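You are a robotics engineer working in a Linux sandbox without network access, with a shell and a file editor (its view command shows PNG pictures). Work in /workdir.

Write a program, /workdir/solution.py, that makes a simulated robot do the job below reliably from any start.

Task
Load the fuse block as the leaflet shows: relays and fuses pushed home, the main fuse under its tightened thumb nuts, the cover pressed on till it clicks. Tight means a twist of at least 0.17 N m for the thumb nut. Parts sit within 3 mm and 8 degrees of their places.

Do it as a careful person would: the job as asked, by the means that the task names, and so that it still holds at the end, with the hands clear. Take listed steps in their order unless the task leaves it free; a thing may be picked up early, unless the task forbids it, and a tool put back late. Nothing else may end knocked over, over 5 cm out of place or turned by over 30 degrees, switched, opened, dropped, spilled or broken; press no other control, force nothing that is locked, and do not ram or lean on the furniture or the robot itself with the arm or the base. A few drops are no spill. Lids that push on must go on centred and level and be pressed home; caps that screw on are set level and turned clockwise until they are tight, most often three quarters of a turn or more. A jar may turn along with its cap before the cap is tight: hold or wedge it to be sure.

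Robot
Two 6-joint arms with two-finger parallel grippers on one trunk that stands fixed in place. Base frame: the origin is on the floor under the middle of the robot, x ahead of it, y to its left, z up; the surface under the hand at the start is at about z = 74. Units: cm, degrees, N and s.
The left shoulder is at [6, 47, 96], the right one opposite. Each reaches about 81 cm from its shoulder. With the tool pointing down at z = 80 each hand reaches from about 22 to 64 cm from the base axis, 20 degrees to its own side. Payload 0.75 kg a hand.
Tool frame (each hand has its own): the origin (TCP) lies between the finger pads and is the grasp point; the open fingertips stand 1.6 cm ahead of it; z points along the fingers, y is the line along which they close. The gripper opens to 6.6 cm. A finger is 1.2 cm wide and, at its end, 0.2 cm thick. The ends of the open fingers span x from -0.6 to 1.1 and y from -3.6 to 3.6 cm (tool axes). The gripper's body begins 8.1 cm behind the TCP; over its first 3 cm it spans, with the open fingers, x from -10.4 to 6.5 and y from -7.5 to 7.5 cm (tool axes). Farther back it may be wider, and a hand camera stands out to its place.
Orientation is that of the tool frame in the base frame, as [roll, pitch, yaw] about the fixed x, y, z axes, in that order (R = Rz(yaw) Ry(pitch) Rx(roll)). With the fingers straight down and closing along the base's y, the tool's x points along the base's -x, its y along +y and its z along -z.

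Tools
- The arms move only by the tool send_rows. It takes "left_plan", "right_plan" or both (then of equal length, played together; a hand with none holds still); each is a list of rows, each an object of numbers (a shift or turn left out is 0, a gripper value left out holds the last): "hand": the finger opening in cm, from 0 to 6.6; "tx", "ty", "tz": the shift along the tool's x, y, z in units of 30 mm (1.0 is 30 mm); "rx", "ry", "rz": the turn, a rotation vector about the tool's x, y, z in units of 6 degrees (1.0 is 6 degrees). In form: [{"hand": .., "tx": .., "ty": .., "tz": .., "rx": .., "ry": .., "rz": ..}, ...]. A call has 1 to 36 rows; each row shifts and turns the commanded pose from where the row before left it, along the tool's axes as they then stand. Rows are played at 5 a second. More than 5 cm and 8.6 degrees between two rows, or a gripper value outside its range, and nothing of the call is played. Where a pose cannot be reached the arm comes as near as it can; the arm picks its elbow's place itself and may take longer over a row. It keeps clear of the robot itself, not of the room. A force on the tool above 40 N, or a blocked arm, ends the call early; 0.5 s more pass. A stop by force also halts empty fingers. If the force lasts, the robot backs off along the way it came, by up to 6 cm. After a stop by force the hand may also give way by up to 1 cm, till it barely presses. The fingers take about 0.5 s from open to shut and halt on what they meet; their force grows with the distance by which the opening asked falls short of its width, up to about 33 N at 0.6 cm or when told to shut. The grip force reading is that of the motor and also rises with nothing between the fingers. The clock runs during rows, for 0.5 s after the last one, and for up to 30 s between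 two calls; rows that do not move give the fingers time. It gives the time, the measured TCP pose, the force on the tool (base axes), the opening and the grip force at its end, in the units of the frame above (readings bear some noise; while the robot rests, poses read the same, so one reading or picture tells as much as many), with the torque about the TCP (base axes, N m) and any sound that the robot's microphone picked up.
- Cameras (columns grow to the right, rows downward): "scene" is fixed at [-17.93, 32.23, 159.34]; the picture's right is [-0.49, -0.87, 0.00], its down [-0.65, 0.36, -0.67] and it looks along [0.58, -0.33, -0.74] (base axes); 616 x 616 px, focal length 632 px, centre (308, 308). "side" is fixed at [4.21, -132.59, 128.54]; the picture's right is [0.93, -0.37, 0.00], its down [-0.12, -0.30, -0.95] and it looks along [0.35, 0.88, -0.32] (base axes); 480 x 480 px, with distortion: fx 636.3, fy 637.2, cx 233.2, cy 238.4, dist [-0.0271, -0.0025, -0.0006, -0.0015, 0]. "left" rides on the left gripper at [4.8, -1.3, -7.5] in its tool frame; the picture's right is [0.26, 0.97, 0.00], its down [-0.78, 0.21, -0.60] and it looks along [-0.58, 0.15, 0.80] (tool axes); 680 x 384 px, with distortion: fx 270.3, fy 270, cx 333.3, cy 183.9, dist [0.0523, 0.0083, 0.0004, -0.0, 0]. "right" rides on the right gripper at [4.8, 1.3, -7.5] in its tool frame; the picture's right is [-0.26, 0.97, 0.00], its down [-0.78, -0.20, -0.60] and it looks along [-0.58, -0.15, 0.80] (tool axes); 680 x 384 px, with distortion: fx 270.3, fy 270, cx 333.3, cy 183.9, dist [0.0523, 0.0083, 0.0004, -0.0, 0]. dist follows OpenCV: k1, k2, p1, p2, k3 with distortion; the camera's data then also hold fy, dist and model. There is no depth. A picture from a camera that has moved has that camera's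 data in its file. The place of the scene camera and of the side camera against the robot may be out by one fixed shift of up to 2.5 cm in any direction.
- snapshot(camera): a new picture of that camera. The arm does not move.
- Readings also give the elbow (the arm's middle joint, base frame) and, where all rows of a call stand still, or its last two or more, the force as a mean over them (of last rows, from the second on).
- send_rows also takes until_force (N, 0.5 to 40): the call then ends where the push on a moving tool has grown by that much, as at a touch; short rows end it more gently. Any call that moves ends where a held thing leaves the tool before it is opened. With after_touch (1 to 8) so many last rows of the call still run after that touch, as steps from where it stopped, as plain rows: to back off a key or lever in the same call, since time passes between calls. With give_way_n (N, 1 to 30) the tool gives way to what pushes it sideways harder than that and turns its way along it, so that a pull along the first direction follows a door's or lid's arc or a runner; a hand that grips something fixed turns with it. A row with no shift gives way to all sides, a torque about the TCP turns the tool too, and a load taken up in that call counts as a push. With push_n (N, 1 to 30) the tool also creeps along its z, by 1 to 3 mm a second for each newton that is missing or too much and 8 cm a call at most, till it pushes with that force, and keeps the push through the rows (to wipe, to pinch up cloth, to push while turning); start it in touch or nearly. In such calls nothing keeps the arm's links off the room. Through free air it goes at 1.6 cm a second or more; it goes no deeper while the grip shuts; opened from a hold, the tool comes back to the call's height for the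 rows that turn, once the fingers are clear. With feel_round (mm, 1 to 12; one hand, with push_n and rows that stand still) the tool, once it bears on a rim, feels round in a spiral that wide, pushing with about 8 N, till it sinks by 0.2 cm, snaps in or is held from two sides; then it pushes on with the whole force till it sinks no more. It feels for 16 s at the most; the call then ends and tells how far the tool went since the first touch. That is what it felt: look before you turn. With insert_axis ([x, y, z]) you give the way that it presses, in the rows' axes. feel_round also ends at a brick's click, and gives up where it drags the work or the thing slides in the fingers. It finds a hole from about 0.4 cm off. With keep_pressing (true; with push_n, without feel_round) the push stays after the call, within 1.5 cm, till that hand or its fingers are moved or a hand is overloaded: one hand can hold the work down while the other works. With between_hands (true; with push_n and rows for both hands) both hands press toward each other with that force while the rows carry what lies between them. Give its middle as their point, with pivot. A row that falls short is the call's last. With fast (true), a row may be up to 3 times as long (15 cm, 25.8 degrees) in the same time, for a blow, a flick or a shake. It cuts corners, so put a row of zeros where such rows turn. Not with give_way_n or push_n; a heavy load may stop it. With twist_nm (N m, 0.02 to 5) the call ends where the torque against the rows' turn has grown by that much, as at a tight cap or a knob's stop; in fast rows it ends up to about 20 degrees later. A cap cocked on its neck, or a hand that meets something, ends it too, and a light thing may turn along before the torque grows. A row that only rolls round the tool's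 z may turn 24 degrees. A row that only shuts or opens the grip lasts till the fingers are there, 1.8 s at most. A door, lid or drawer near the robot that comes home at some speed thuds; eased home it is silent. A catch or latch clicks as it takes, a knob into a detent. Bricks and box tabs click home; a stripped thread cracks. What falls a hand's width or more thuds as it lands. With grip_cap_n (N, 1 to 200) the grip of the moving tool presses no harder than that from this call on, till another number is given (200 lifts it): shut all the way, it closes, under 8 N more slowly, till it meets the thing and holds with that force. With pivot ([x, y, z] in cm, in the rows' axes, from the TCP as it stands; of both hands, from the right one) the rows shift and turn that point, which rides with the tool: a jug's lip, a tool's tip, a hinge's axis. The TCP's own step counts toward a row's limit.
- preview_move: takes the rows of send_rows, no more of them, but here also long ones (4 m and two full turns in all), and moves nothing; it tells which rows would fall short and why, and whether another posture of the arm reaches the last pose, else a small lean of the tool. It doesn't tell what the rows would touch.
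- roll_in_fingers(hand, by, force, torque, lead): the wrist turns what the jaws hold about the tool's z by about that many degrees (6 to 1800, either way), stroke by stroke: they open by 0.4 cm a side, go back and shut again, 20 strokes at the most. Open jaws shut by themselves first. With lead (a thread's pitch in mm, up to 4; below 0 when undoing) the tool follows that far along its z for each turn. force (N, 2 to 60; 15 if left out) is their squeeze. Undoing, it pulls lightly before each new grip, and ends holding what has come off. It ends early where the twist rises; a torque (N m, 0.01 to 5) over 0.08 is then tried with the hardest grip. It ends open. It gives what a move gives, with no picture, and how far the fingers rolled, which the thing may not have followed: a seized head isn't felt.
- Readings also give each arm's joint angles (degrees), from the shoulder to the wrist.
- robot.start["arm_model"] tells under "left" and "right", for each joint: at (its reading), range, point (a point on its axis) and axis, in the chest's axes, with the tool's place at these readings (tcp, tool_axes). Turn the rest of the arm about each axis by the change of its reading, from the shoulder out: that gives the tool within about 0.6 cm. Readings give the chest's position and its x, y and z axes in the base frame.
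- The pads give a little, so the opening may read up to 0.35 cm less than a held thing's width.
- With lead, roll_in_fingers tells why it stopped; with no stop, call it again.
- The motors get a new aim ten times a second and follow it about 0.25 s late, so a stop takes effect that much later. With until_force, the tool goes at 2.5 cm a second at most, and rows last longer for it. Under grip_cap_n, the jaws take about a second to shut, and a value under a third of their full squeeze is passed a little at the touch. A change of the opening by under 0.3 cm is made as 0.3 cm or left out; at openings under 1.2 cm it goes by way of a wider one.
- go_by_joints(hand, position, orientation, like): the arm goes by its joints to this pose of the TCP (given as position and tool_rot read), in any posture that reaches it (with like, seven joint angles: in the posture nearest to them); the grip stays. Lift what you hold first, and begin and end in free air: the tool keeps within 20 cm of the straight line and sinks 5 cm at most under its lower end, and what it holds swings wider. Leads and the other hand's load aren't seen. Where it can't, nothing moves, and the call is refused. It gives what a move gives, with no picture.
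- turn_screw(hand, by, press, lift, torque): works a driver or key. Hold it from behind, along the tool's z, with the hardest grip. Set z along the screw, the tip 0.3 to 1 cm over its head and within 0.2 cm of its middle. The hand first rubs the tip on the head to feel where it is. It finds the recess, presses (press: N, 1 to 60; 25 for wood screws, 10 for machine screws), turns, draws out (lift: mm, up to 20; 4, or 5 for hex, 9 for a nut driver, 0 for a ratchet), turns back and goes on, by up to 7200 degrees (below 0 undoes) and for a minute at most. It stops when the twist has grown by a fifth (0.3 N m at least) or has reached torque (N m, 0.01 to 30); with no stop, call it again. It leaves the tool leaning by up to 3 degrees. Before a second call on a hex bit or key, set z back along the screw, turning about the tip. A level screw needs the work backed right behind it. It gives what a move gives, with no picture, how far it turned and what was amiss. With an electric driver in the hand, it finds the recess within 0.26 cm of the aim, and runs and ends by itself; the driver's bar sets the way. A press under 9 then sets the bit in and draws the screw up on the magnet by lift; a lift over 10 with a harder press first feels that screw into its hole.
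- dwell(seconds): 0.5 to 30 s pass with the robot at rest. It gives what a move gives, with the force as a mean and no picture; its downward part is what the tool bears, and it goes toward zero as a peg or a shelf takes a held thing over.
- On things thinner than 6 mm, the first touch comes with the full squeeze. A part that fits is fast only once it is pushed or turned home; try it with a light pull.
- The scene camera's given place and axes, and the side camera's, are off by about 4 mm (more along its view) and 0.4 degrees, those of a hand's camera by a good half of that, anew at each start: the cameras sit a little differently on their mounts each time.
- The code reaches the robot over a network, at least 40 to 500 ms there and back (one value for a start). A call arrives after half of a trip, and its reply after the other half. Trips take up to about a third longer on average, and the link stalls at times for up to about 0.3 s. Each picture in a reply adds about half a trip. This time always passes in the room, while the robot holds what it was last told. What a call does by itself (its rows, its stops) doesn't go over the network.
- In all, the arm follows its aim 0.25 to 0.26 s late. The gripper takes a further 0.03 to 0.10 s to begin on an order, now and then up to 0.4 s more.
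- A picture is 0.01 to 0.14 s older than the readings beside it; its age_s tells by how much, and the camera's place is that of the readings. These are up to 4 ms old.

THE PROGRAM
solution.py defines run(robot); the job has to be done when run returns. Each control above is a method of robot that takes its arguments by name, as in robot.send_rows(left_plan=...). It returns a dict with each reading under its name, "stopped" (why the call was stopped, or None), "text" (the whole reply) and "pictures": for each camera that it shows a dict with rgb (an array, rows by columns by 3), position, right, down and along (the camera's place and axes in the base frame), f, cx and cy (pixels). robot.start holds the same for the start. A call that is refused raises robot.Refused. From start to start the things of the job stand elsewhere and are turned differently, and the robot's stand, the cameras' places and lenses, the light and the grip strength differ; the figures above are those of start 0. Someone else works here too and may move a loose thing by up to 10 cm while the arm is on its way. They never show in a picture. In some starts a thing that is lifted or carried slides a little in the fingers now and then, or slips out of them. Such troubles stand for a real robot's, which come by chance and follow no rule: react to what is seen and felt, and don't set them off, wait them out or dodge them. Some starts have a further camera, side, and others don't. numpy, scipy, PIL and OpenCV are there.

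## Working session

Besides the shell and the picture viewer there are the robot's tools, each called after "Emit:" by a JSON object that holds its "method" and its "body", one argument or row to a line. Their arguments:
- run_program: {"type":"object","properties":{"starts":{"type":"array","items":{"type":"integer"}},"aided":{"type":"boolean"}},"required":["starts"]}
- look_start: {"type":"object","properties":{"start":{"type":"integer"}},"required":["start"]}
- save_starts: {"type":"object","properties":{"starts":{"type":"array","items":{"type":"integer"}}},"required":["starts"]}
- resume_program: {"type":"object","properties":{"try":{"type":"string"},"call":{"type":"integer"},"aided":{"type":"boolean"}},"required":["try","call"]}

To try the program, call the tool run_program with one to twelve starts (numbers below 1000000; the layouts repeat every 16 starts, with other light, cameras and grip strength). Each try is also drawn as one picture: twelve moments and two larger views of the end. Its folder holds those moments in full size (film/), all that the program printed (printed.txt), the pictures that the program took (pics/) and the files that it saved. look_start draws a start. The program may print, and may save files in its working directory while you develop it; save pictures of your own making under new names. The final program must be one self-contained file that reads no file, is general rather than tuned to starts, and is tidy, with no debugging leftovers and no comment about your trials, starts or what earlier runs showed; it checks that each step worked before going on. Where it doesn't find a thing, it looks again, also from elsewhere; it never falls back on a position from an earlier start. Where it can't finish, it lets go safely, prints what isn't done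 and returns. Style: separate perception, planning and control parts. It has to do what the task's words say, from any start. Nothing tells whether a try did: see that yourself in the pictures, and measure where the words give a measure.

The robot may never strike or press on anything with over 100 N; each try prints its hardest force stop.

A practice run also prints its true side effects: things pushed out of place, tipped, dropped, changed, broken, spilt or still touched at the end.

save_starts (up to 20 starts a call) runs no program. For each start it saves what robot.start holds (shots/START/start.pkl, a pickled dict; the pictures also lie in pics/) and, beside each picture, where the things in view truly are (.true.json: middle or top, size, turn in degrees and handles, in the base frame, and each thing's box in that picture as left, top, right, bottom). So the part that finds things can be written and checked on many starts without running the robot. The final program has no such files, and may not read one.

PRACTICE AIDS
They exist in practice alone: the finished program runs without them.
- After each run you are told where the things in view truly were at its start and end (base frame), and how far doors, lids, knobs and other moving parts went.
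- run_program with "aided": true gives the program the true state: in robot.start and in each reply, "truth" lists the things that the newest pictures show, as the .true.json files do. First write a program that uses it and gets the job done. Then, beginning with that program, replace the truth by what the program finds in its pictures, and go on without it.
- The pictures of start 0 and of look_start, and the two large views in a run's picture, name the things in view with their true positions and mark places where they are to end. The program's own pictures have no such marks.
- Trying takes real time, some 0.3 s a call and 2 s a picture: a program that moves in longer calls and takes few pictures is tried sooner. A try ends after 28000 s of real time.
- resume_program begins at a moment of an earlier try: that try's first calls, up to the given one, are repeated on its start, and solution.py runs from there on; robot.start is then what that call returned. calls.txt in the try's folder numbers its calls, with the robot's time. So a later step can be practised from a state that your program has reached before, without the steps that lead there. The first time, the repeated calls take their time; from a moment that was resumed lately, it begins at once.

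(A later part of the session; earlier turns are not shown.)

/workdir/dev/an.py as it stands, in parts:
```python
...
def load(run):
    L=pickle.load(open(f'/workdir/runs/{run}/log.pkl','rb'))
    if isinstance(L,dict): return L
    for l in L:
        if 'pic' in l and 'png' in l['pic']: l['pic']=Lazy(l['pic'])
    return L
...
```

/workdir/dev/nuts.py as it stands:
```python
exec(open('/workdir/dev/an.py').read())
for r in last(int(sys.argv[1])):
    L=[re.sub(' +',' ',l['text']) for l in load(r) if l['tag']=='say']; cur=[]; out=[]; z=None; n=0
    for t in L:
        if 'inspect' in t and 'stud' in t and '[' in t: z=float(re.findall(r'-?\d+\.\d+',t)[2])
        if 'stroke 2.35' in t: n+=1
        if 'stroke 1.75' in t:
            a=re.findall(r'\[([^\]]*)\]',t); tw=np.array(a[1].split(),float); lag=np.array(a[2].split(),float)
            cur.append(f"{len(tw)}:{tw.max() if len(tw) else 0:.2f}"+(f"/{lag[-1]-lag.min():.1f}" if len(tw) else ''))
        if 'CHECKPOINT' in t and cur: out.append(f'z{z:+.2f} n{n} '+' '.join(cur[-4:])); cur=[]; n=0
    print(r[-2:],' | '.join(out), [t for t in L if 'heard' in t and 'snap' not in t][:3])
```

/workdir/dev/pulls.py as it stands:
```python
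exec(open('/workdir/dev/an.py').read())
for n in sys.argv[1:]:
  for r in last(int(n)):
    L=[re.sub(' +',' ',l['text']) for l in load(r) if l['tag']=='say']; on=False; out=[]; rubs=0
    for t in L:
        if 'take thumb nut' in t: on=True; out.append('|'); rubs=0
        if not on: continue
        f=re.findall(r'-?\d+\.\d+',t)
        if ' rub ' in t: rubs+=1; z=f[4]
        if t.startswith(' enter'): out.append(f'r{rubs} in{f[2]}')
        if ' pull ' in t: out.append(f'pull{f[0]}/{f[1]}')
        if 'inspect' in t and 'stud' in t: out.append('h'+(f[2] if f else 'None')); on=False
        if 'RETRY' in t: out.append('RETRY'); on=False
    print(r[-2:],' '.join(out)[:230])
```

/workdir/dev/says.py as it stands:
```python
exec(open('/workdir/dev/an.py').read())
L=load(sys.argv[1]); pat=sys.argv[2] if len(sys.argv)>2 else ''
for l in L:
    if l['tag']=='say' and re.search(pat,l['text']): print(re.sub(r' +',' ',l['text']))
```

Emit:
{"method": "run_program", "body": {
  "starts": [64,65,66,67,68,69,70,71,72,73,74,75]
}}

```text
start 64: the program ran to its end; ended at 2220 s after 1219 calls; force stops 5, the hardest at 40 N; side effects: none; picture: runs/036_start64/film.png
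truly, at the start (base frame, cm): main fuse middle [53.6, -22.5, 74.7], turned -109.0 degrees; large relay middle [47.0, 34.6, 76.5], turned 91.0 degrees; large relay middle [47.0, 40.1, 76.5], turned 91.0 degrees; large relay middle [47.1, 29.1, 76.5], turned 91.0 degrees; small relay middle [47.1, 23.6, 76.5], turned 91.0 degrees; small relay middle [41.4, 18.1, 76.5], turned 91.0 degrees; small relay middle [41.3, 23.6, 76.5], turned 91.0 degrees; small relay middle [47.2, 18.1, 76.5], turned 91.0 degrees; maxi fuse middle [36.5, 29.0, 76.2], turned 91.0 degrees; maxi fuse middle [41.2, 34.6, 76.2], turned 91.0 degrees; maxi fuse middle [36.4, 40.0, 76.2], turned 91.0 degrees; maxi fuse middle [36.6, 18.0, 76.2], turned 91.0 degrees; maxi fuse middle [36.4, 34.5, 76.2], turned 91.0 degrees; maxi fuse middle [41.2, 40.1, 76.2], turned 91.0 degrees; maxi fuse middle [36.5, 23.5, 76.2], turned 91.0 degrees; maxi fuse middle [41.3, 29.1, 76.2], turned 91.0 degrees
truly, at the end (base frame, cm): main fuse middle [47.7, -11.5, 79.8], turned -90.0 degrees; large relay middle [53.3, 4.5, 79.2], turned 90.0 degrees; large relay middle [53.3, -0.1, 79.2], turned 90.0 degrees; large relay middle [53.3, -4.7, 79.2], turned 90.0 degrees; small relay middle [48.9, 4.8, 79.2], turned 90.0 degrees; small relay middle [48.9, -2.0, 79.3], turned 90.0 degrees; small relay middle [48.9, 1.4, 79.3], turned 90.0 degrees; small relay middle [48.9, -5.4, 79.3], turned 90.0 degrees; maxi fuse middle [45.1, 4.8, 79.0], turned 90.0 degrees; maxi fuse middle [45.1, 1.4, 79.0], turned 90.0 degrees; maxi fuse middle [45.1, -2.0, 79.0], turned 90.0 degrees; maxi fuse middle [45.1, -5.4, 79.0], turned 90.0 degrees; maxi fuse middle [41.9, 4.8, 78.9], turned 90.0 degrees; maxi fuse middle [41.9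, 1.4, 79.0], turned 90.0 degrees; maxi fuse middle [41.9, -2.0, 78.9], turned 90.0 degrees; maxi fuse middle [41.9, -5.4, 78.9], turned 90.0 degrees
Trying again: the 60 A fuse has slipped out of the fingers.
The fuse block is loaded and closed.

start 65: the program ran to its end; ended at 1942 s after 1151 calls; force stops 0; side effects: none; picture: runs/036_start65/film.png
truly, at the start (base frame, cm): main fuse middle [51.8, -22.1, 74.7], turned -61.0 degrees; large relay middle [53.3, 36.2, 76.5], turned 83.0 degrees; large relay middle [54.0, 41.7, 76.5], turned 83.0 degrees; large relay middle [52.6, 30.8, 76.5], turned 83.0 degrees; small relay middle [51.9, 25.3, 76.5], turned 83.0 degrees; small relay middle [45.5, 20.6, 76.5], turned 83.0 degrees; small relay middle [46.2, 26.0, 76.5], turned 83.0 degrees; small relay middle [51.3, 19.8, 76.5], turned 83.0 degrees; maxi fuse middle [42.1, 32.1, 76.2], turned 83.0 degrees; maxi fuse middle [47.6, 36.9, 76.2], turned 83.0 degrees; maxi fuse middle [43.5, 43.0, 76.2], turned 83.0 degrees; maxi fuse middle [40.7, 21.2, 76.2], turned 83.0 degrees; maxi fuse middle [42.8, 37.5, 76.2], turned 83.0 degrees; maxi fuse middle [48.3, 42.4, 76.2], turned 83.0 degrees; maxi fuse middle [41.4, 26.6, 76.2], turned 83.0 degrees; maxi fuse middle [46.9, 31.5, 76.2], turned 83.0 degrees
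truly, at the end (base frame, cm): main fuse middle [47.7, -11.5, 79.8], turned -91.0 degrees; large relay middle [53.3, 4.5, 79.2], turned 90.0 degrees; large relay middle [53.3, -0.1, 79.2], turned 90.0 degrees; large relay middle [53.3, -4.7, 79.2], turned 89.0 degrees; small relay middle [48.9, 4.8, 79.3], turned 90.0 degrees; small relay middle [48.9, -2.0, 79.3], turned 90.0 degrees; small relay middle [48.9, 1.4, 79.3], turned 90.0 degrees; small relay middle [48.9, -5.4, 79.3], turned 90.0 degrees; maxi fuse middle [45.1, 4.8, 79.0], turned 90.0 degrees; maxi fuse middle [45.1, 1.4, 78.9], turned 90.0 degrees; maxi fuse middle [45.1, -2.0, 78.9], turned 90.0 degrees; maxi fuse middle [45.1, -5.4, 79.0], turned 90.0 degrees; maxi fuse middle [41.9, 4.8, 78.9], turned 90.0 degrees; maxi fuse middle [41.9, 1.4, 78.9], turned 90.0 degrees; maxi fuse middle [41.9, -2.0, 78.9], turned 90.0 degrees; maxi fuse middle [41.9, -5.4, 79.0], turned 90.0 degrees
The fuse block is loaded and closed.

start 66: the program ran to its end; ended at 1622 s after 1156 calls; force stops 0; side effects: none; picture: runs/036_start66/film.png
truly, at the start (base frame, cm): main fuse middle [54.9, -21.7, 74.7], turned -110.0 degrees; large relay middle [50.9, 38.3, 76.5], turned 122.0 degrees; large relay middle [47.9, 43.0, 76.5], turned 122.0 degrees; large relay middle [53.8, 33.7, 76.5], turned 122.0 degrees; small relay middle [56.7, 29.0, 76.5], turned 122.0 degrees; small relay middle [54.7, 21.3, 76.5], turned 122.0 degrees; small relay middle [51.8, 25.9, 76.5], turned 122.0 degrees; small relay middle [59.7, 24.4, 76.5], turned 122.0 degrees; maxi fuse middle [44.8, 28.0, 76.2], turned 122.0 degrees; maxi fuse middle [45.9, 35.2, 76.2], turned 122.0 degrees; maxi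 fuse middle [39.0, 37.3, 76.2], turned 122.0 degrees; maxi fuse middle [50.7, 18.7, 76.2], turned 122.0 degrees; maxi fuse middle [41.9, 32.7, 76.2], turned 122.0 degrees; maxi fuse middle [43.0, 39.9, 76.2], turned 122.0 degrees; maxi fuse middle [47.8, 23.4, 76.2], turned 122.0 degrees; maxi fuse middle [48.9, 30.6, 76.2], turned 122.0 degrees
truly, at the end (base frame, cm): main fuse middle [47.8, -11.5, 79.8], turned -91.0 degrees; large relay middle [53.3, 4.5, 79.2], turned 90.0 degrees; large relay middle [53.3, -0.1, 79.2], turned 90.0 degrees; large relay middle [53.3, -4.7, 79.2], turned 90.0 degrees; small relay middle [48.9, 4.8, 79.3], turned 90.0 degrees; small relay middle [48.9, -2.0, 79.3], turned 89.0 degrees; small relay middle [48.9, 1.4, 79.3], turned 90.0 degrees; small relay middle [48.9, -5.4, 79.3], turned 90.0 degrees; maxi fuse middle [45.1, 4.8, 79.0], turned 90.0 degrees; maxi fuse middle [45.1, 1.4, 79.0], turned 90.0 degrees; maxi fuse middle [45.1, -2.0, 79.0], turned 90.0 degrees; maxi fuse middle [45.1, -5.4, 79.0], turned 90.0 degrees; maxi fuse middle [41.9, 4.8, 79.0], turned 90.0 degrees; maxi fuse middle [41.9, 1.4, 79.0], turned 90.0 degrees; maxi fuse middle [41.9, -2.0, 79.1], turned 90.0 degrees; maxi fuse middle [41.9, -5.4, 79.0], turned 90.0 degrees
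The fuse block is loaded and closed.

start 67: the program ran to its end; ended at 1647 s after 1147 calls; force stops 0; side effects: none; picture: runs/036_start67/film.png
truly, at the start (base frame, cm): main fuse middle [42.7, -24.7, 74.7], turned -105.0 degrees; large relay middle [39.8, 31.1, 76.5], turned 92.0 degrees; large relay middle [39.6, 36.6, 76.5], turned 92.0 degrees; large relay middle [39.9, 25.6, 76.5], turned 92.0 degrees; small relay middle [40.1, 20.1, 76.5], turned 92.0 degrees; small relay middle [34.4, 14.5, 76.5], turned 92.0 degrees; small relay middle [34.3, 20.0, 76.5], turned 92.0 degrees; small relay middle [40.2, 14.6, 76.5], turned 92.0 degrees; maxi fuse middle [29.3, 25.3, 76.2], turned 92.0 degrees; maxi fuse middle [34.0, 31.0, 76.2], turned 92.0 degrees; maxi fuse middle [29.0, 36.3, 76.2], turned 92.0 degrees; maxi fuse middle [29.6, 14.4, 76.2], turned 92.0 degrees; maxi fuse middle [29.2, 30.8, 76.2], turned 92.0 degrees; maxi fuse middle [33.8, 36.5, 76.2], turned 92.0 degrees; maxi fuse middle [29.5, 19.8, 76.2], turned 92.0 degrees; maxi fuse middle [34.1, 25.5, 76.2], turned 92.0 degrees
truly, at the end (base frame, cm): main fuse middle [47.7, -11.5, 79.8], turned -90.0 degrees; large relay middle [53.3, 4.5, 79.2], turned 90.0 degrees; large relay middle [53.3, -0.1, 79.2], turned 90.0 degrees; large relay middle [53.3, -4.7, 79.2], turned 90.0 degrees; small relay middle [48.9, 4.8, 79.3], turned 90.0 degrees; small relay middle [48.9, -2.0, 79.2], turned 90.0 degrees; small relay middle [48.9, 1.4, 79.3], turned 90.0 degrees; small relay middle [48.9, -5.4, 79.3], turned 90.0 degrees; maxi fuse middle [45.1, 4.8, 79.0], turned 90.0 degrees; maxi fuse middle [45.1, 1.4, 79.0], turned 90.0 degrees; maxi fuse middle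 [45.1, -2.0, 79.0], turned 90.0 degrees; maxi fuse middle [45.1, -5.4, 79.0], turned 90.0 degrees; maxi fuse middle [41.9, 4.8, 79.1], turned 90.0 degrees; maxi fuse middle [41.9, 1.4, 79.0], turned 90.0 degrees; maxi fuse middle [41.9, -2.0, 78.9], turned 90.0 degrees; maxi fuse middle [41.9, -5.4, 79.0], turned 90.0 degrees
The fuse block is loaded and closed.

start 68: the program ran to its end; ended at 1688 s after 1171 calls; force stops 0; side effects: none; picture: runs/036_start68/film.png
truly, at the start (base frame, cm): main fuse middle [48.2, -24.9, 74.7], turned -64.0 degrees; large relay middle [55.8, 31.8, 76.5], turned 81.0 degrees; large relay middle [56.7, 37.2, 76.5], turned 81.0 degrees; large relay middle [55.0, 26.3, 76.5], turned 81.0 degrees; small relay middle [54.1, 20.9, 76.5], turned 81.0 degrees; small relay middle [47.5, 16.4, 76.5], turned 81.0 degrees; small relay middle [48.4, 21.8, 76.5], turned 81.0 degrees; small relay middle [53.2, 15.5, 76.5], turned 81.0 degrees; maxi fuse middle [44.5, 28.0, 76.2], turned 81.0 degrees; maxi fuse middle [50.1, 32.7, 76.2], turned 81.0 degrees; maxi fuse middle [46.2, 38.9, 76.2], turned 81.0 degrees; maxi fuse middle [42.7, 17.2, 76.2], turned 81.0 degrees; maxi fuse middle [45.4, 33.4, 76.2], turned 81.0 degrees; maxi fuse middle [51.0, 38.1, 76.2], turned 81.0 degrees; maxi fuse middle [43.6, 22.6, 76.2], turned 81.0 degrees; maxi fuse middle [49.2, 27.3, 76.2], turned 81.0 degrees
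truly, at the end (base frame, cm): main fuse middle [47.6, -11.5, 79.8], turned -90.0 degrees; large relay middle [53.3, 4.5, 79.2], turned 90.0 degrees; large relay middle [53.3, -0.1, 79.2], turned 90.0 degrees; large relay middle [53.3, -4.7, 79.2], turned 89.0 degrees; small relay middle [48.9, 4.8, 79.3], turned 90.0 degrees; small relay middle [48.9, -2.0, 79.3], turned 90.0 degrees; small relay middle [48.9, 1.4, 79.3], turned 90.0 degrees; small relay middle [48.9, -5.4, 79.3], turned 90.0 degrees; maxi fuse middle [45.1, 4.8, 78.9], turned 90.0 degrees; maxi fuse middle [45.1, 1.4, 79.0], turned 90.0 degrees; maxi fuse middle [45.1, -2.0, 78.9], turned 90.0 degrees; maxi fuse middle [45.1, -5.4, 78.9], turned 90.0 degrees; maxi fuse middle [41.9, 4.8, 79.0], turned 90.0 degrees; maxi fuse middle [41.9, 1.4, 78.9], turned 90.0 degrees; maxi fuse middle [41.9, -2.0, 78.9], turned 90.0 degrees; maxi fuse middle [41.9, -5.4, 78.9], turned 90.0 degrees
The fuse block is loaded and closed.

start 69: the program ran to its end; ended at 1977 s after 1135 calls; force stops 0; side effects: none; picture: runs/036_start69/film.png
truly, at the start (base frame, cm): main fuse middle [33.1, -10.9, 74.7], turned -63.0 degrees; large relay middle [60.5, 35.6, 76.5], turned 82.0 degrees; large relay middle [61.3, 41.0, 76.5], turned 82.0 degrees; large relay middle [59.7, 30.1, 76.5], turned 82.0 degrees; small relay middle [58.9, 24.7, 76.5], turned 82.0 degrees; small relay middle [52.4, 20.1, 76.5], turned 82.0 degrees; small relay middle [53.2, 25.5, 76.5], turned 82.0 degrees; small relay middle [58.1, 19.2, 76.5], turned 82.0 degrees; maxi fuse middle [49.2, 31.6, 76.2], turned 82.0 degrees; maxi fuse middle [54.8, 36.4, 76.2], turned 82.0 degrees; maxi fuse middle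 [50.8, 42.5, 76.2], turned 82.0 degrees; maxi fuse middle [47.7, 20.8, 76.2], turned 82.0 degrees; maxi fuse middle [50.0, 37.1, 76.2], turned 82.0 degrees; maxi fuse middle [55.6, 41.8, 76.2], turned 82.0 degrees; maxi fuse middle [48.4, 26.2, 76.2], turned 82.0 degrees; maxi fuse middle [54.0, 30.9, 76.2], turned 82.0 degrees
truly, at the end (base frame, cm): main fuse middle [47.7, -11.5, 79.8], turned -90.0 degrees; large relay middle [53.3, 4.5, 79.2], turned 90.0 degrees; large relay middle [53.3, -0.1, 79.2], turned 90.0 degrees; large relay middle [53.3, -4.7, 79.2], turned 90.0 degrees; small relay middle [48.9, 4.8, 79.3], turned 90.0 degrees; small relay middle [48.9, -2.0, 79.4], turned 90.0 degrees; small relay middle [48.9, 1.4, 79.3], turned 90.0 degrees; small relay middle [48.9, -5.4, 79.2], turned 90.0 degrees; maxi fuse middle [45.1, 4.8, 79.0], turned 90.0 degrees; maxi fuse middle [45.1, 1.4, 78.9], turned 90.0 degrees; maxi fuse middle [45.1, -2.0, 79.0], turned 90.0 degrees; maxi fuse middle [45.1, -5.4, 79.0], turned 90.0 degrees; maxi fuse middle [41.9, 4.8, 79.0], turned 90.0 degrees; maxi fuse middle [41.9, 1.4, 78.9], turned 90.0 degrees; maxi fuse middle [41.9, -2.0, 79.0], turned 90.0 degrees; maxi fuse middle [41.9, -5.4, 79.1], turned 90.0 degrees
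The fuse block is loaded and closed.

start 70: the program ran to its end; ended at 1615 s after 1122 calls; force stops 0; side effects: none; picture: runs/036_start70/film.png
truly, at the start (base frame, cm): main fuse middle [31.5, -12.6, 74.7], turned -75.0 degrees; large relay middle [49.3, 31.1, 76.5], turned 69.0 degrees; large relay middle [51.2, 36.3, 76.5], turned 69.0 degrees; large relay middle [47.3, 26.0, 76.5], turned 69.0 degrees; small relay middle [45.3, 20.9, 76.5], turned 69.0 degrees; small relay middle [37.9, 17.8, 76.5], turned 69.0 degrees; small relay middle [39.9, 23.0, 76.5], turned 69.0 degrees; small relay middle [43.3, 15.7, 76.5], turned 69.0 degrees; maxi fuse middle [37.4, 29.8, 76.2], turned 69.0 degrees; maxi fuse middle [43.8, 33.2, 76.2], turned 69.0 degrees; maxi fuse middle [41.3, 40.1, 76.2], turned 69.0 degrees; maxi fuse middle [33.4, 19.6, 76.2], turned 69.0 degrees; maxi fuse middle [39.4, 35.0, 76.2], turned 69.0 degrees; maxi fuse middle [45.8, 38.4, 76.2], turned 69.0 degrees; maxi fuse middle [35.4, 24.7, 76.2], turned 69.0 degrees; maxi fuse middle [41.9, 28.1, 76.2], turned 69.0 degrees
truly, at the end (base frame, cm): main fuse middle [47.7, -11.5, 79.8], turned -91.0 degrees; large relay middle [53.3, 4.5, 79.2], turned 90.0 degrees; large relay middle [53.3, -0.1, 79.2], turned 90.0 degrees; large relay middle [53.3, -4.7, 79.2], turned 90.0 degrees; small relay middle [48.9, 4.8, 79.4], turned 90.0 degrees; small relay middle [48.9, -2.0, 79.3], turned 90.0 degrees; small relay middle [48.9, 1.4, 79.3], turned 90.0 degrees; small relay middle [48.9, -5.4, 79.3], turned 90.0 degrees; maxi fuse middle [45.1, 4.8, 79.1], turned 90.0 degrees; maxi fuse middle [45.1, 1.4, 79.0], turned 90.0 degrees; maxi fuse middle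 [45.1, -2.0, 78.9], turned 90.0 degrees; maxi fuse middle [45.1, -5.4, 79.0], turned 90.0 degrees; maxi fuse middle [41.9, 4.8, 78.9], turned 90.0 degrees; maxi fuse middle [41.9, 1.4, 79.0], turned 90.0 degrees; maxi fuse middle [41.9, -2.0, 78.9], turned 90.0 degrees; maxi fuse middle [41.9, -5.4, 78.9], turned 90.0 degrees
The fuse block is loaded and closed.

start 71: the program ran to its end; ended at 1682 s after 1133 calls; force stops 0; side effects: none; picture: runs/036_start71/film.png
truly, at the start (base frame, cm): main fuse middle [38.1, -23.4, 74.7], turned -78.0 degrees; large relay middle [57.8, 34.0, 76.5], turned 107.0 degrees; large relay middle [56.1, 39.3, 76.5], turned 107.0 degrees; large relay middle [59.4, 28.8, 76.5], turned 107.0 degrees; small relay middle [61.0, 23.5, 76.5], turned 107.0 degrees; small relay middle [57.1, 16.6, 76.5], turned 107.0 degrees; small relay middle [55.4, 21.8, 76.5], turned 107.0 degrees; small relay middle [62.6, 18.3, 76.5], turned 107.0 degrees; maxi fuse middle [49.2, 25.7, 76.2], turned 107.0 degrees; maxi fuse middle [52.2, 32.3, 76.2], turned 107.0 degrees; maxi fuse middle [46.0, 36.2, 76.2], turned 107.0 degrees; maxi fuse middle [52.5, 15.2, 76.2], turned 107.0 degrees; maxi fuse middle [47.6, 30.9, 76.2], turned 107.0 degrees; maxi fuse middle [50.6, 37.6, 76.2], turned 107.0 degrees; maxi fuse middle [50.9, 20.4, 76.2], turned 107.0 degrees; maxi fuse middle [53.8, 27.1, 76.2], turned 107.0 degrees
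truly, at the end (base frame, cm): main fuse middle [47.8, -11.5, 79.8], turned -90.0 degrees; large relay middle [53.3, 4.5, 79.2], turned 90.0 degrees; large relay middle [53.3, -0.1, 79.3], turned 90.0 degrees; large relay middle [53.3, -4.7, 79.2], turned 90.0 degrees; small relay middle [48.9, 4.8, 79.3], turned 90.0 degrees; small relay middle [48.9, -2.0, 79.3], turned 90.0 degrees; small relay middle [48.9, 1.4, 79.3], turned 91.0 degrees; small relay middle [48.9, -5.4, 79.3], turned 89.0 degrees; maxi fuse middle [45.1, 4.8, 78.9], turned 90.0 degrees; maxi fuse middle [45.1, 1.4, 78.9], turned 90.0 degrees; maxi fuse middle [45.1, -2.0, 78.9], turned 90.0 degrees; maxi fuse middle [45.1, -5.4, 78.9], turned 90.0 degrees; maxi fuse middle [41.9, 4.8, 79.0], turned 90.0 degrees; maxi fuse middle [41.9, 1.4, 78.9], turned 90.0 degrees; maxi fuse middle [41.9, -2.0, 79.0], turned 90.0 degrees; maxi fuse middle [41.9, -5.4, 78.9], turned 90.0 degrees
The fuse block is loaded and closed.

start 72: the program ran to its end; ended at 1688 s after 1185 calls; force stops 3, the hardest at 40 N; side effects: none; picture: runs/036_start72/film.png
truly, at the start (base frame, cm): main fuse middle [44.3, -23.5, 74.7], turned -75.0 degrees; large relay middle [40.2, 34.0, 76.5], turned 99.0 degrees; large relay middle [39.3, 39.4, 76.5], turned 99.0 degrees; large relay middle [41.0, 28.6, 76.5], turned 99.0 degrees; small relay middle [41.8, 23.1, 76.5], turned 99.0 degrees; small relay middle [37.0, 16.8, 76.5], turned 99.0 degrees; small relay middle [36.1, 22.2, 76.5], turned 99.0 degrees; small relay middle [42.7, 17.7, 76.5], turned 99.0 degrees; maxi fuse middle [30.5, 26.9, 76.2], turned 99.0 degrees; maxi fuse middle [34.4, 33.1, 76.2], turned 99.0 degrees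; maxi fuse middle [28.9, 37.8, 76.2], turned 99.0 degrees; maxi fuse middle [32.2, 16.1, 76.2], turned 99.0 degrees; maxi fuse middle [29.7, 32.4, 76.2], turned 99.0 degrees; maxi fuse middle [33.6, 38.5, 76.2], turned 99.0 degrees; maxi fuse middle [31.4, 21.5, 76.2], turned 99.0 degrees; maxi fuse middle [35.3, 27.7, 76.2], turned 99.0 degrees
truly, at the end (base frame, cm): main fuse middle [47.7, -11.6, 79.8], turned -90.0 degrees; large relay middle [53.3, 4.5, 79.2], turned 90.0 degrees; large relay middle [53.3, -0.1, 79.2], turned 90.0 degrees; large relay middle [53.3, -4.7, 79.2], turned 90.0 degrees; small relay middle [48.9, 4.8, 79.3], turned 90.0 degrees; small relay middle [48.9, -2.0, 79.3], turned 90.0 degrees; small relay middle [48.9, 1.4, 79.3], turned 90.0 degrees; small relay middle [48.9, -5.4, 79.3], turned 90.0 degrees; maxi fuse middle [45.1, 4.8, 79.0], turned 90.0 degrees; maxi fuse middle [45.1, 1.4, 78.9], turned 90.0 degrees; maxi fuse middle [45.1, -2.0, 79.0], turned 90.0 degrees; maxi fuse middle [45.1, -5.4, 78.9], turned 90.0 degrees; maxi fuse middle [41.9, 4.8, 78.9], turned 90.0 degrees; maxi fuse middle [41.9, 1.4, 79.0], turned 90.0 degrees; maxi fuse middle [41.9, -2.0, 78.9], turned 90.0 degrees; maxi fuse middle [41.9, -5.4, 79.0], turned 90.0 degrees
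The fuse block is loaded and closed.

start 73: the program ran to its end; ended at 1666 s after 1146 calls; force stops 0; side effects: none; picture: runs/036_start73/film.png
truly, at the start (base frame, cm): main fuse middle [41.6, -25.7, 74.7], turned -86.0 degrees; large relay middle [43.9, 32.4, 76.5], turned 97.0 degrees; large relay middle [43.3, 37.8, 76.5], turned 97.0 degrees; large relay middle [44.6, 26.9, 76.5], turned 97.0 degrees; small relay middle [45.2, 21.5, 76.5], turned 97.0 degrees; small relay middle [40.1, 15.3, 76.5], turned 97.0 degrees; small relay middle [39.4, 20.8, 76.5], turned 97.0 degrees; small relay middle [45.8, 16.0, 76.5], turned 97.0 degrees; maxi fuse middle [34.0, 25.7, 76.2], turned 97.0 degrees; maxi fuse middle [38.2, 31.7, 76.2], turned 97.0 degrees; maxi fuse middle [32.8, 36.6, 76.2], turned 97.0 degrees; maxi fuse middle [35.3, 14.8, 76.2], turned 97.0 degrees; maxi fuse middle [33.4, 31.2, 76.2], turned 97.0 degrees; maxi fuse middle [37.5, 37.2, 76.2], turned 97.0 degrees; maxi fuse middle [34.7, 20.2, 76.2], turned 97.0 degrees; maxi fuse middle [38.8, 26.3, 76.2], turned 97.0 degrees
truly, at the end (base frame, cm): main fuse middle [47.7, -11.5, 79.8], turned -90.0 degrees; large relay middle [53.3, 4.5, 79.2], turned 90.0 degrees; large relay middle [53.3, -0.1, 79.2], turned 90.0 degrees; large relay middle [53.3, -4.7, 79.2], turned 90.0 degrees; small relay middle [48.9, 4.8, 79.3], turned 90.0 degrees; small relay middle [48.9, -2.0, 79.3], turned 90.0 degrees; small relay middle [48.9, 1.4, 79.3], turned 90.0 degrees; small relay middle [48.9, -5.4, 79.2], turned 90.0 degrees; maxi fuse middle [45.1, 4.8, 79.0], turned 90.0 degrees; maxi fuse middle [45.1, 1.4, 79.0], turned 90.0 degrees; maxi fuse middle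 [45.1, -2.0, 79.0], turned 90.0 degrees; maxi fuse middle [45.1, -5.4, 79.0], turned 90.0 degrees; maxi fuse middle [41.9, 4.8, 79.0], turned 90.0 degrees; maxi fuse middle [41.9, 1.4, 79.0], turned 90.0 degrees; maxi fuse middle [41.9, -2.0, 79.0], turned 90.0 degrees; maxi fuse middle [41.9, -5.4, 79.0], turned 90.0 degrees
The fuse block is loaded and closed.

start 74: the program ran to its end; ended at 1916 s after 1142 calls; force stops 0; side effects: none; picture: runs/036_start74/film.png
truly, at the start (base frame, cm): main fuse middle [29.8, -14.4, 74.7], turned -89.0 degrees; large relay middle [47.6, 33.6, 76.5], turned 94.0 degrees; large relay middle [47.2, 39.1, 76.5], turned 94.0 degrees; large relay middle [48.0, 28.1, 76.5], turned 94.0 degrees; small relay middle [48.4, 22.6, 76.5], turned 94.0 degrees; small relay middle [43.0, 16.7, 76.5], turned 94.0 degrees; small relay middle [42.6, 22.2, 76.5], turned 94.0 degrees; small relay middle [48.8, 17.1, 76.5], turned 94.0 degrees; maxi fuse middle [37.4, 27.4, 76.2], turned 94.0 degrees; maxi fuse middle [41.8, 33.2, 76.2], turned 94.0 degrees; maxi fuse middle [36.7, 38.3, 76.2], turned 94.0 degrees; maxi fuse middle [38.2, 16.4, 76.2], turned 94.0 degrees; maxi fuse middle [37.0, 32.8, 76.2], turned 94.0 degrees; maxi fuse middle [41.5, 38.7, 76.2], turned 94.0 degrees; maxi fuse middle [37.8, 21.9, 76.2], turned 94.0 degrees; maxi fuse middle [42.2, 27.7, 76.2], turned 94.0 degrees
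truly, at the end (base frame, cm): main fuse middle [47.7, -11.5, 79.8], turned -91.0 degrees; large relay middle [53.3, 4.5, 79.2], turned 90.0 degrees; large relay middle [53.3, -0.1, 79.2], turned 90.0 degrees; large relay middle [53.3, -4.7, 79.2], turned 90.0 degrees; small relay middle [48.9, 4.8, 79.3], turned 91.0 degrees; small relay middle [48.9, -2.0, 79.3], turned 90.0 degrees; small relay middle [48.9, 1.4, 79.3], turned 90.0 degrees; small relay middle [48.9, -5.4, 79.3], turned 90.0 degrees; maxi fuse middle [45.1, 4.8, 79.0], turned 90.0 degrees; maxi fuse middle [45.1, 1.4, 79.0], turned 90.0 degrees; maxi fuse middle [45.1, -2.0, 78.9], turned 90.0 degrees; maxi fuse middle [45.1, -5.4, 78.9], turned 90.0 degrees; maxi fuse middle [41.9, 4.8, 78.9], turned 90.0 degrees; maxi fuse middle [41.9, 1.4, 79.1], turned 90.0 degrees; maxi fuse middle [41.9, -2.0, 79.0], turned 90.0 degrees; maxi fuse middle [41.9, -5.4, 79.0], turned 90.0 degrees
The fuse block is loaded and closed.

start 75: the program ran to its end; ended at 2255 s after 1199 calls; force stops 1, the hardest at 40 N; side effects: none; picture: runs/036_start75/film.png
truly, at the start (base frame, cm): main fuse middle [39.0, -24.8, 74.7], turned -107.0 degrees; large relay middle [51.6, 31.7, 76.5], turned 93.0 degrees; large relay middle [51.3, 37.2, 76.5], turned 93.0 degrees; large relay middle [51.9, 26.2, 76.5], turned 93.0 degrees; small relay middle [52.3, 20.7, 76.5], turned 93.0 degrees; small relay middle [46.8, 14.9, 76.5], turned 93.0 degrees; small relay middle [46.5, 20.4, 76.5], turned 93.0 degrees; small relay middle [52.6, 15.2, 76.5], turned 93.0 degrees; maxi fuse middle [41.4, 25.6, 76.2], turned 93.0 degrees; maxi fuse middle [45.8, 31.3, 76.2], turned 93.0 degrees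; maxi fuse middle [40.7, 36.6, 76.2], turned 93.0 degrees; maxi fuse middle [42.0, 14.6, 76.2], turned 93.0 degrees; maxi fuse middle [41.0, 31.1, 76.2], turned 93.0 degrees; maxi fuse middle [45.5, 36.8, 76.2], turned 93.0 degrees; maxi fuse middle [41.7, 20.1, 76.2], turned 93.0 degrees; maxi fuse middle [46.2, 25.9, 76.2], turned 93.0 degrees
truly, at the end (base frame, cm): main fuse middle [47.8, -11.5, 79.8], turned -92.0 degrees; large relay middle [53.3, 4.5, 79.2], turned 90.0 degrees; large relay middle [53.3, -0.1, 79.2], turned 90.0 degrees; large relay middle [53.3, -4.7, 79.2], turned 90.0 degrees; small relay middle [48.9, 4.8, 79.3], turned 90.0 degrees; small relay middle [48.9, -2.0, 79.3], turned 90.0 degrees; small relay middle [48.9, 1.4, 79.3], turned 90.0 degrees; small relay middle [48.9, -5.4, 79.3], turned 90.0 degrees; maxi fuse middle [45.1, 4.8, 79.0], turned 90.0 degrees; maxi fuse middle [45.1, 1.4, 79.0], turned 90.0 degrees; maxi fuse middle [45.1, -2.0, 79.0], turned 90.0 degrees; maxi fuse middle [45.1, -5.4, 78.9], turned 90.0 degrees; maxi fuse middle [41.9, 4.8, 79.0], turned 90.0 degrees; maxi fuse middle [41.9, 1.4, 79.0], turned 90.0 degrees; maxi fuse middle [41.9, -2.0, 79.0], turned 90.0 degrees; maxi fuse middle [41.9, -5.4, 79.0], turned 90.0 degrees
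Trying again: the cover has slipped out of the fingers.
The fuse block is loaded and closed.
```

```bash
cd /workdir; python3 dev/nuts.py 036 | cut -c1-200; python3 dev/pulls.py 36; for s in 64 65 66 67 68 69 70 71 72 73 74 75; do echo "$s: $(python3 dev/says.py 036_start$s | tail -4 | head -3 | tr '\n' ' ' | cut -c1-160) | $(python3 dev/says.py 036_start$s 'STOP|RETRY|LOST|SLID|BLOCKED|snapped False|not regained' | cut -c1-36 | tr '\n' ';')"; done
```

```text
64 z-0.04 n19 2:0.35/0.0 1:0.41/0.0 | z+0.03 n17 2:0.36/0.6 1:0.37/0.0 []
65 z+0.05 n17 7:0.43/1.7 1:0.41/0.0 | z-0.01 n17 3:0.34/0.4 1:0.41/0.0 []
66 z-0.06 n17 8:0.35/1.3 1:0.39/0.0 | z+0.01 n17 1:0.41/0.0 1:0.36/0.0 []
67 z-0.00 n17 2:0.34/0.2 2:0.39/0.6 | z-0.01 n17 6:0.43/1.7 6:0.34/1.3 []
68 z-0.02 n18 5:0.41/0.8 6:0.43/1.4 | z-0.00 n17 1:0.36/0.0 1:0.33/0.0 1:0.39/0.0 []
69 z-0.03 n17 1:0.34/0.0 1:0.33/0.0 1:0.36/0.0 | z-0.05 n17 3:0.36/0.8 4:0.41/1.7 []
70 z+0.03 n17 2:0.33/0.6 2:0.43/0.1 | z-0.05 n17 3:0.37/0.7 3:0.34/1.1 []
71 z-0.00 n17 4:0.35/1.2 4:0.37/1.1 | z+0.02 n17 2:0.38/0.2 1:0.36/0.0 []
72 z+0.00 n17 1:0.42/0.0 1:0.41/0.0 | z-0.05 n17 2:0.32/0.3 2:0.32/0.7 3:0.37/1.1 3:0.33/1.0 []
73 z-0.05 n17 7:0.37/1.7 1:0.38/0.0 | z+0.02 n17 1:0.38/0.0 2:0.40/0.9 []
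74 z+0.02 n17 7:0.37/1.2 1:0.36/0.0 | z+0.01 n17 7:0.34/1.2 1:0.40/0.0 1:0.43/0.0 []
75 z-0.04 n17 8:0.34/1.3 1:0.39/0.0 1:0.35/0.0 | z-0.05 n17 5:0.35/1.2 1:0.35/0.0 []
64 | r1 in0.72 h0.65 | r1 in0.72 h0.65
65 | r1 in0.78 h0.71 | r1 in0.72 h0.64
66 | r1 in0.70 h0.61 | r1 in0.66 h0.61
67 | r1 in0.76 h0.65 | r1 in0.73 h0.59
68 | r1 in0.72 h0.66 | r1 in0.65 h0.61
69 | r1 in0.68 h0.58 | r1 in0.65 h0.59
70 | r1 in0.74 h0.69 | r1 in0.69 h0.65
71 | r3 in0.77 h0.66 | r1 in0.74 h0.69
72 | r1 in0.66 h0.61 | r1 in0.65 h0.57
73 | r1 in0.69 h0.56 | r1 in0.70 h0.64
74 | r1 in0.80 h0.71 | r1 in0.77 h0.64
75 | r1 in0.69 h0.51 | r1 in0.65 h0.59
64:  snap_in [ 0.06 0.12 0.11 0.39 0.35 0.09] F 20.50   snap_in [-0.03 0.05 0.01 0.41 0.56 0.22] F 26.50 heard: snap  snapped True  |  STOP stopped in row 7 (left hand): ; STOP stopped in row 3 (left hand): ; STOP stopped in row 5 (left hand): ; STOP stopped in row 4 (left hand): ; STOP stopped in row 5 (left hand): ;RETRY the 60 A fuse has slipped out ;
65:  snap_in [ 0.13 -0.00 0.08 0.32 0.04 -0.41] F 11.90   snap_in [ 0.11 -0.02 -0.02 0.12 0.13 -0.26] F 19.20 heard: snap  snapped True  | LOST cover;
66:  snap_in [ 0.03 0.08 0.11 0.10 0.17 0.12] F 15.40   snap_in [-0.02 0.05 0.01 0.19 0.39 0.11] F 26.00 heard: snap  snapped True  | 
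67:  snap_in [ 0.11 0.11 0.05 0.45 0.01 -0.02] F 17.20   snap_in [ 0.02 0.04 -0.02 0.12 0.24 0.22] F 21.10 heard: snap  snapped True  | LOST cover;
68:  snap_in [ 0.14 0.08 0.11 0.59 -0.33 -0.21] F 14.80   snap_in [ 0.11 0.04 0.00 0.39 0.02 -0.07] F 20.70 heard: snap  snapped True  | LOST thumb nut;
69:  snap_in [ 0.11 0.10 0.10 0.26 0.02 -0.20] F 19.20   snap_in [ 0.06 0.04 0.01 0.26 0.13 -0.19] F 26.40 heard: snap  snapped True  | 
70:  snap_in [ 0.06 0.12 0.10 0.31 -0.19 -0.04] F 14.50   snap_in [-0.04 0.04 0.01 0.10 0.29 0.23] F 24.40 heard: snap  snapped True  | 
71:  snap_in [ 0.06 0.04 0.06 0.22 0.01 -0.10] F 18.10   snap_in [ 0.04 -0.01 -0.04 0.21 0.02 0.00] F 30.10 heard: snap  snapped True  | LOST main fuse;
72:  snap_in [ 0.11 0.09 0.08 0.24 0.01 0.18] F 18.10   snap_in [ 0.05 0.01 -0.01 0.16 0.25 0.26] F 25.70 heard: snap  snapped True  |  STOP stopped in row 6 (left hand): ; STOP stopped in row 5 (left hand): ; STOP stopped in row 6 (left hand): ;
73:  snap_in [ 0.11 0.11 0.09 0.49 -0.13 -0.07] F 16.10   snap_in [ 0.03 0.04 0.01 0.17 0.30 0.06] F 20.10 heard: snap  snapped True  |  SLID [ 0.04 0.03 -0.34 -0.01 -0.00 ;
74:  snap_in [ 0.08 0.06 0.08 0.15 -0.15 0.12] F 14.90   snap_in [-0.03 -0.04 0.01 0.04 0.23 0.15] F 25.50 heard: snap  snapped True  | 
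75:  snap_in [ 0.06 0.17 0.11 0.13 -0.18 0.10] F 13.60   snap_in [-0.03 0.13 0.02 0.31 -0.06 0.11] F 22.70 heard: snap  snapped True  | LOST tray; STOP stopped in row 4 (left hand): ; snapped False;LOST cover;LOST cover;RETRY the cover has slipped out of t; SLID [ 0.00 0.08 -0.28 0.05 -0.10 -;
```

```bash
cd /workdir && python3 dev/says.py 036_start64 | grep -B8 -A22 RETRY | cut -c1-150; echo ======; python3 dev/says.py 036_start75 | grep -B4 -A16 RETRY | cut -c1-150
```

```text
 snap_in [-0.01 0.01 0.32 -0.10 0.20 -0.25] F 19.20 
 snap_in [-0.02 0.02 -0.12 -0.10 0.19 -0.21] F 21.00 heard: snap
 snapped True
 inspect 30 A [ 0.02 0.02 0.08 0.00 0.00 0.03]
CHECKPOINT 7 622 1079.20
PLUG 60 A
margins 19.71 31.26
take 60 A fuse gap 0.78 off [-0.09 0.12 -0.00 0.38 0.40 0.28] lean 30.00
RETRY the 60 A fuse has slipped out of the fingers
PLUG 60 A
margins 19.05 31.26
take 60 A fuse gap 0.78 off [-0.05 -0.04 0.08 0.29 0.40 -0.16] lean 30.00
 bring [-0.01 0.22 2.94 0.21 0.01 0.26] F -4.50 
 line_up [ 0.00 0.14 1.93 0.23 0.22 0.29] F 3.40 
 line_up [ 0.06 0.08 1.64 0.14 0.06 0.10] F 2.10 
 rub [ 0.00 0.00] [ 0.00 -0.02 1.08 0.02 0.05 -0.19] 6.00
 enter [-0.00 0.03 0.91 0.03 0.05 -0.24] F 9.50 
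 snap_in [-0.00 0.04 0.46 0.11 0.13 -0.22] F 18.40 
 snap_in [ 0.01 0.04 0.01 0.11 0.14 -0.26] F 20.90 heard: snap
 snapped True
 inspect 60 A [ 0.02 0.03 0.08 -0.00 0.00 -0.03]
CHECKPOINT 6 671 1161.70
found cover [ 48.62 -46.26 -29.07] from [ 44.00 -27.00]
found main fuse [ 52.86 -22.14 71.27] from [ 44.00 -27.00]
take main fuse gap 1.79 off [-0.04 0.03 0.03 -0.20 0.17 0.13] lean 0.00
 bring [ 0.17 -0.12 2.80 0.02 0.01 0.04] F -0.80 
 line_up [-0.10 -0.09 1.78 -0.09 -0.06 -0.09] F 2.10 
 line_up [ 0.01 -0.15 1.54 -0.05 0.07 0.04] F -6.40 
 rub [ 0.00 0.00] [-0.05 0.03 0.02 0.14 -0.03 0.05] 3.40
 enter [-0.08 0.03 -0.16 -0.08 -0.04 0.02] F 5.30 
 inspect MAIN [-0.04 0.00 -0.31 0.00 -0.00 -0.07]
======
found cover [ 58.78 -53.02 0.73] from [ 52.00 -33.00]
LOST cover
found cover [ 59.57 -51.41 2.70] from [ 52.00 -33.00]
take cover gap 1.33 off [-0.02 -0.02 0.06 0.27 -0.35 -0.16] lean 20.00
RETRY the cover has slipped out of the fingers
take cover gap 1.33 off [-0.02 -0.08 -0.01 -0.11 -0.03 0.03] lean 20.00
 SLID [ 0.00 0.08 -0.28 0.05 -0.10 -0.13]
 bring [ 0.38 -0.28 1.14 -1.44 -0.32 -0.09] F -1.00 
 line_up [ 0.08 -0.19 0.97 -0.97 0.17 -0.05] F -6.30 
 line_up [ 0.00 -0.03 0.89 -0.23 0.21 0.27] F -4.70 
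 rub [ 0.00 0.00] [-0.00 0.02 0.33 0.07 0.02 0.20] 3.50
 enter [ 0.04 0.13 0.13 0.14 -0.26 0.08] F 9.10 
 snap_in [ 0.06 0.17 0.11 0.13 -0.18 0.10] F 13.60 
 snap_in [-0.03 0.13 0.02 0.31 -0.06 0.11] F 22.70 heard: snap
 snapped True
CHECKPOINT 0 1198 2249.70
```

```bash
cd /workdir && cat > /tmp/q.py <<'E'
exec(open('/workdir/dev/an.py').read())
for r in ('036_start64','036_start75','032_start42'):
    L=load(r); k=next(i for i,l in enumerate(L) if l['tag']=='say' and 'slipped' in l['text'])
    print(r)
    for i in range(k-14,k+22):
        l=L[i]
        if l['tag']=='send': print(i,'/'.join(l['where'][1:-1])[-60:],l['pose'][:3,3],'gap',l['gap'],'rows',l['rows'],(l['stopped'] or '')[:70],re.findall('heard.*',l['text']))
        elif l['tag']=='say': print(l['text'][:100])
        elif l['tag']=='look': print(i,'look')
E
python3 /tmp/q.py; for s in 64 72 75; do python3 dev/says.py 036_start$s | grep -B3 -A2 STOP | cut -c1-110 | head -36; echo; done
```

```text
036_start64
1719 plug/fetch_plug_in/take/close_in/settle/move [ 41.02  29.43  80.70] gap 2.5 rows 7  []
1721 look
1723 plug/fetch_plug_in/take/close_in/settle/move [ 41.16  29.50  78.12] gap 2.5 rows 11  []
1725 look
1727 plug/fetch_plug_in/take/grip [ 41.27  29.44  78.13] gap 0.78 rows 4  []
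1728 look
take 60 A fuse gap  0.78 off [-0.09  0.12 -0.00  0.38  0.40  0.28] lean  30.00
1731 plug/fetch_plug_in/take/lift/go/<genexpr>/move [ 41.56  29.33  81.03] gap 0.0 rows 9 stopped in row 9 (left hand): the held thing left the tool; the comman []
RETRY the 60 A fuse has slipped out of the fingers
PLUG 60 A
margins  19.05  31.26
1735 ug/fetch_plug_in/take/close_in/travel/lift/go/<genexpr>/move [ 41.48  29.31  87.02] gap 0.0 rows 6  []
1737 plug/fetch_plug_in/take/close_in/travel/go/<genexpr>/move [ 41.18  29.65  87.06] gap 2.5 rows 2  []
1739 look
1744 plug/fetch_plug_in/take/close_in/settle/move [ 41.34  29.87  82.89] gap 2.5 rows 8  []
1746 look
1748 plug/fetch_plug_in/take/close_in/settle/move [ 41.03  29.71  80.27] gap 2.5 rows 7  []
1750 look
1752 plug/fetch_plug_in/take/close_in/settle/move [ 41.22  29.72  78.07] gap 2.5 rows 10  []
036_start75
2684 close_cover/fetch/take/close_in/settle/move [ 58.19 -51.21  82.83] gap 2.96 rows 7  []
2686 look
2688 close_cover/fetch/take/close_in/settle/move [ 58.20 -51.36  80.53] gap 2.96 rows 10  []
2690 look
2692 close_cover/fetch/take/grip [ 58.18 -51.37  80.53] gap 1.33 rows 4  []
2693 look
take cover gap  1.33 off [-0.02 -0.02  0.06  0.27 -0.35 -0.16] lean  20.00
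2696 close_cover/fetch/take/lift/go/<genexpr>/move [ 58.04 -51.34  82.90] gap 0.0 rows 9 stopped in row 9 (right hand): the held thing left the tool; the comma []
RETRY the cover has slipped out of the fingers
2698 lose_cover/fetch/take/close_in/travel/lift/go/<genexpr>/move [ 57.98 -51.29  86.56] gap 0.0 rows 5  []
2700 close_cover/fetch/take/close_in/travel/go/<genexpr>/move [ 58.13 -51.41  89.45] gap 2.99 rows 4  []
2702 look
2706 close_cover/fetch/take/close_in/settle/move [ 58.26 -51.67  85.61] gap 2.99 rows 7  []
2708 look
2710 close_cover/fetch/take/close_in/settle/move [ 58.23 -51.57  82.90] gap 2.99 rows 8  []
2712 look
2714 close_cover/fetch/take/close_in/settle/move [ 58.23 -51.43  80.63] gap 2.99 rows 11  []
2716 look
2718 close_cover/fetch/take/grip [ 58.22 -51.49  80.61] gap 1.33 rows 4  []
032_start42
2584 close_cover/fetch/take/close_in/settle/move [ 36.62 -44.63  80.86] gap 3.0 rows 11  []
2586 close_cover/fetch/take/close_in/settle/move [ 36.48 -44.46  80.64] gap 3.0 rows 4  []
2588 look
2590 close_cover/fetch/take/grip [ 36.50 -44.45  80.66] gap 1.35 rows 4  []
2591 look
take cover gap  1.35 off [ 0.11  0.12 -0.04  0.40 -0.26  0.19] lean  20.00
2594 close_cover/fetch/take/lift/go/<genexpr>/move [ 36.70 -44.36  83.18] gap 1.35 rows 9  []
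2596 close_cover/fetch/take/lift/go/<genexpr>/move [ 36.92 -44.13  87.20] gap 0.0 rows 5 stopped in row 5 (right hand): the held thing left the tool; the comma []
RETRY the cover has slipped out of the fingers
2598 close_cover/fetch/take/close_in/travel/go/<genexpr>/move [ 36.62 -44.37  89.57] gap 3.0 rows 2  []
2600 look
2605 close_cover/fetch/take/close_in/settle/move [ 36.60 -44.22  85.35] gap 3.0 rows 7  []
2607 look
2609 close_cover/fetch/take/close_in/settle/move [ 36.79 -44.24  82.93] gap 3.0 rows 7  []
2611 look
2613 close_cover/fetch/take/close_in/settle/move [ 36.64 -44.18  80.62] gap 3.0 rows 10  []
2615 look
2617 close_cover/fetch/take/grip [ 36.64 -44.25  80.61] gap 1.35 rows 4  []
2618 look
 rub [ 0.23 -0.16] [ 0.11 0.02 1.39 -0.37 -0.48 0.06] 14.30
 pull 0.02 -12.00
 snap_in [ 0.12 0.02 0.88 -0.45 -0.02 0.08] F 28.70 heard: snap
 STOP stopped in row 7 (left hand): the force on the tool passed its limit at 40 N (th
 snap_in [ 0.10 0.01 0.81 -0.42 0.15 0.06] F 2.40 stop 
 unseen in hand
 snap_in [ 0.11 0.01 0.81 -0.63 0.16 -0.02] F 37.20 
 STOP stopped in row 3 (left hand): the force on the tool passed its limit at 40 N (th
 unseen in hand
 snap_in [ 0.10 0.00 0.79 -0.72 0.33 -0.03] F 1.50 stop 
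 STOP stopped in row 5 (left hand): the force on the tool passed its limit at 40 N (th
 unseen in hand
 snap_in [ 0.09 -0.00 0.78 -0.91 0.34 -0.04] F 2.40 stop 
 STOP stopped in row 4 (left hand): the force on the tool passed its limit at 40 N (th
 unseen in hand
 snap_in [ 0.09 -0.01 0.78 -0.99 0.43 -0.07] F 2.10 stop 
 STOP stopped in row 5 (left hand): the force on the tool passed its limit at 40 N (th
 unseen in hand
 snap_in [ 0.09 -0.02 0.75 -1.27 0.43 0.14] F 1.30 stop 

 pull 0.05 -12.00
 snap_in [ 0.14 -0.23 0.79 -1.08 -0.28 -0.04] F 24.70 
 snap_in [ 0.13 -0.21 0.71 -0.79 -0.04 0.03] F 27.30 
 STOP stopped in row 6 (left hand): the force on the tool passed its limit at 40 N (th
 snap_in [ 0.13 -0.22 0.63 -0.79 0.22 -0.03] F 3.00 stop 
 STOP stopped in row 5 (left hand): the force on the tool passed its limit at 40 N (th
 snap_in [ 0.10 -0.21 0.57 -0.78 0.38 -0.06] F 3.20 stop 
 STOP stopped in row 6 (left hand): the force on the tool passed its limit at 40 N (th
 snap_in [-0.02 -0.00 -0.14 -0.08 0.39 -0.19] F 2.20 stop heard: snap
 snapped True

 snap_in [-0.02 0.01 0.12 -0.13 0.52 0.09] F 16.90 
 snap_in [-0.02 -0.02 -0.03 -0.34 0.52 0.21] F 24.90 
 snap_in [-0.03 -0.04 -0.02 -0.63 0.79 0.27] F 31.20 
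 STOP stopped in row 4 (left hand): the force on the tool passed its limit at 40 N (th
 snap_in [-0.05 -0.05 -0.03 -0.62 1.13 0.25] F 0.40 stop 
 snapped False
```

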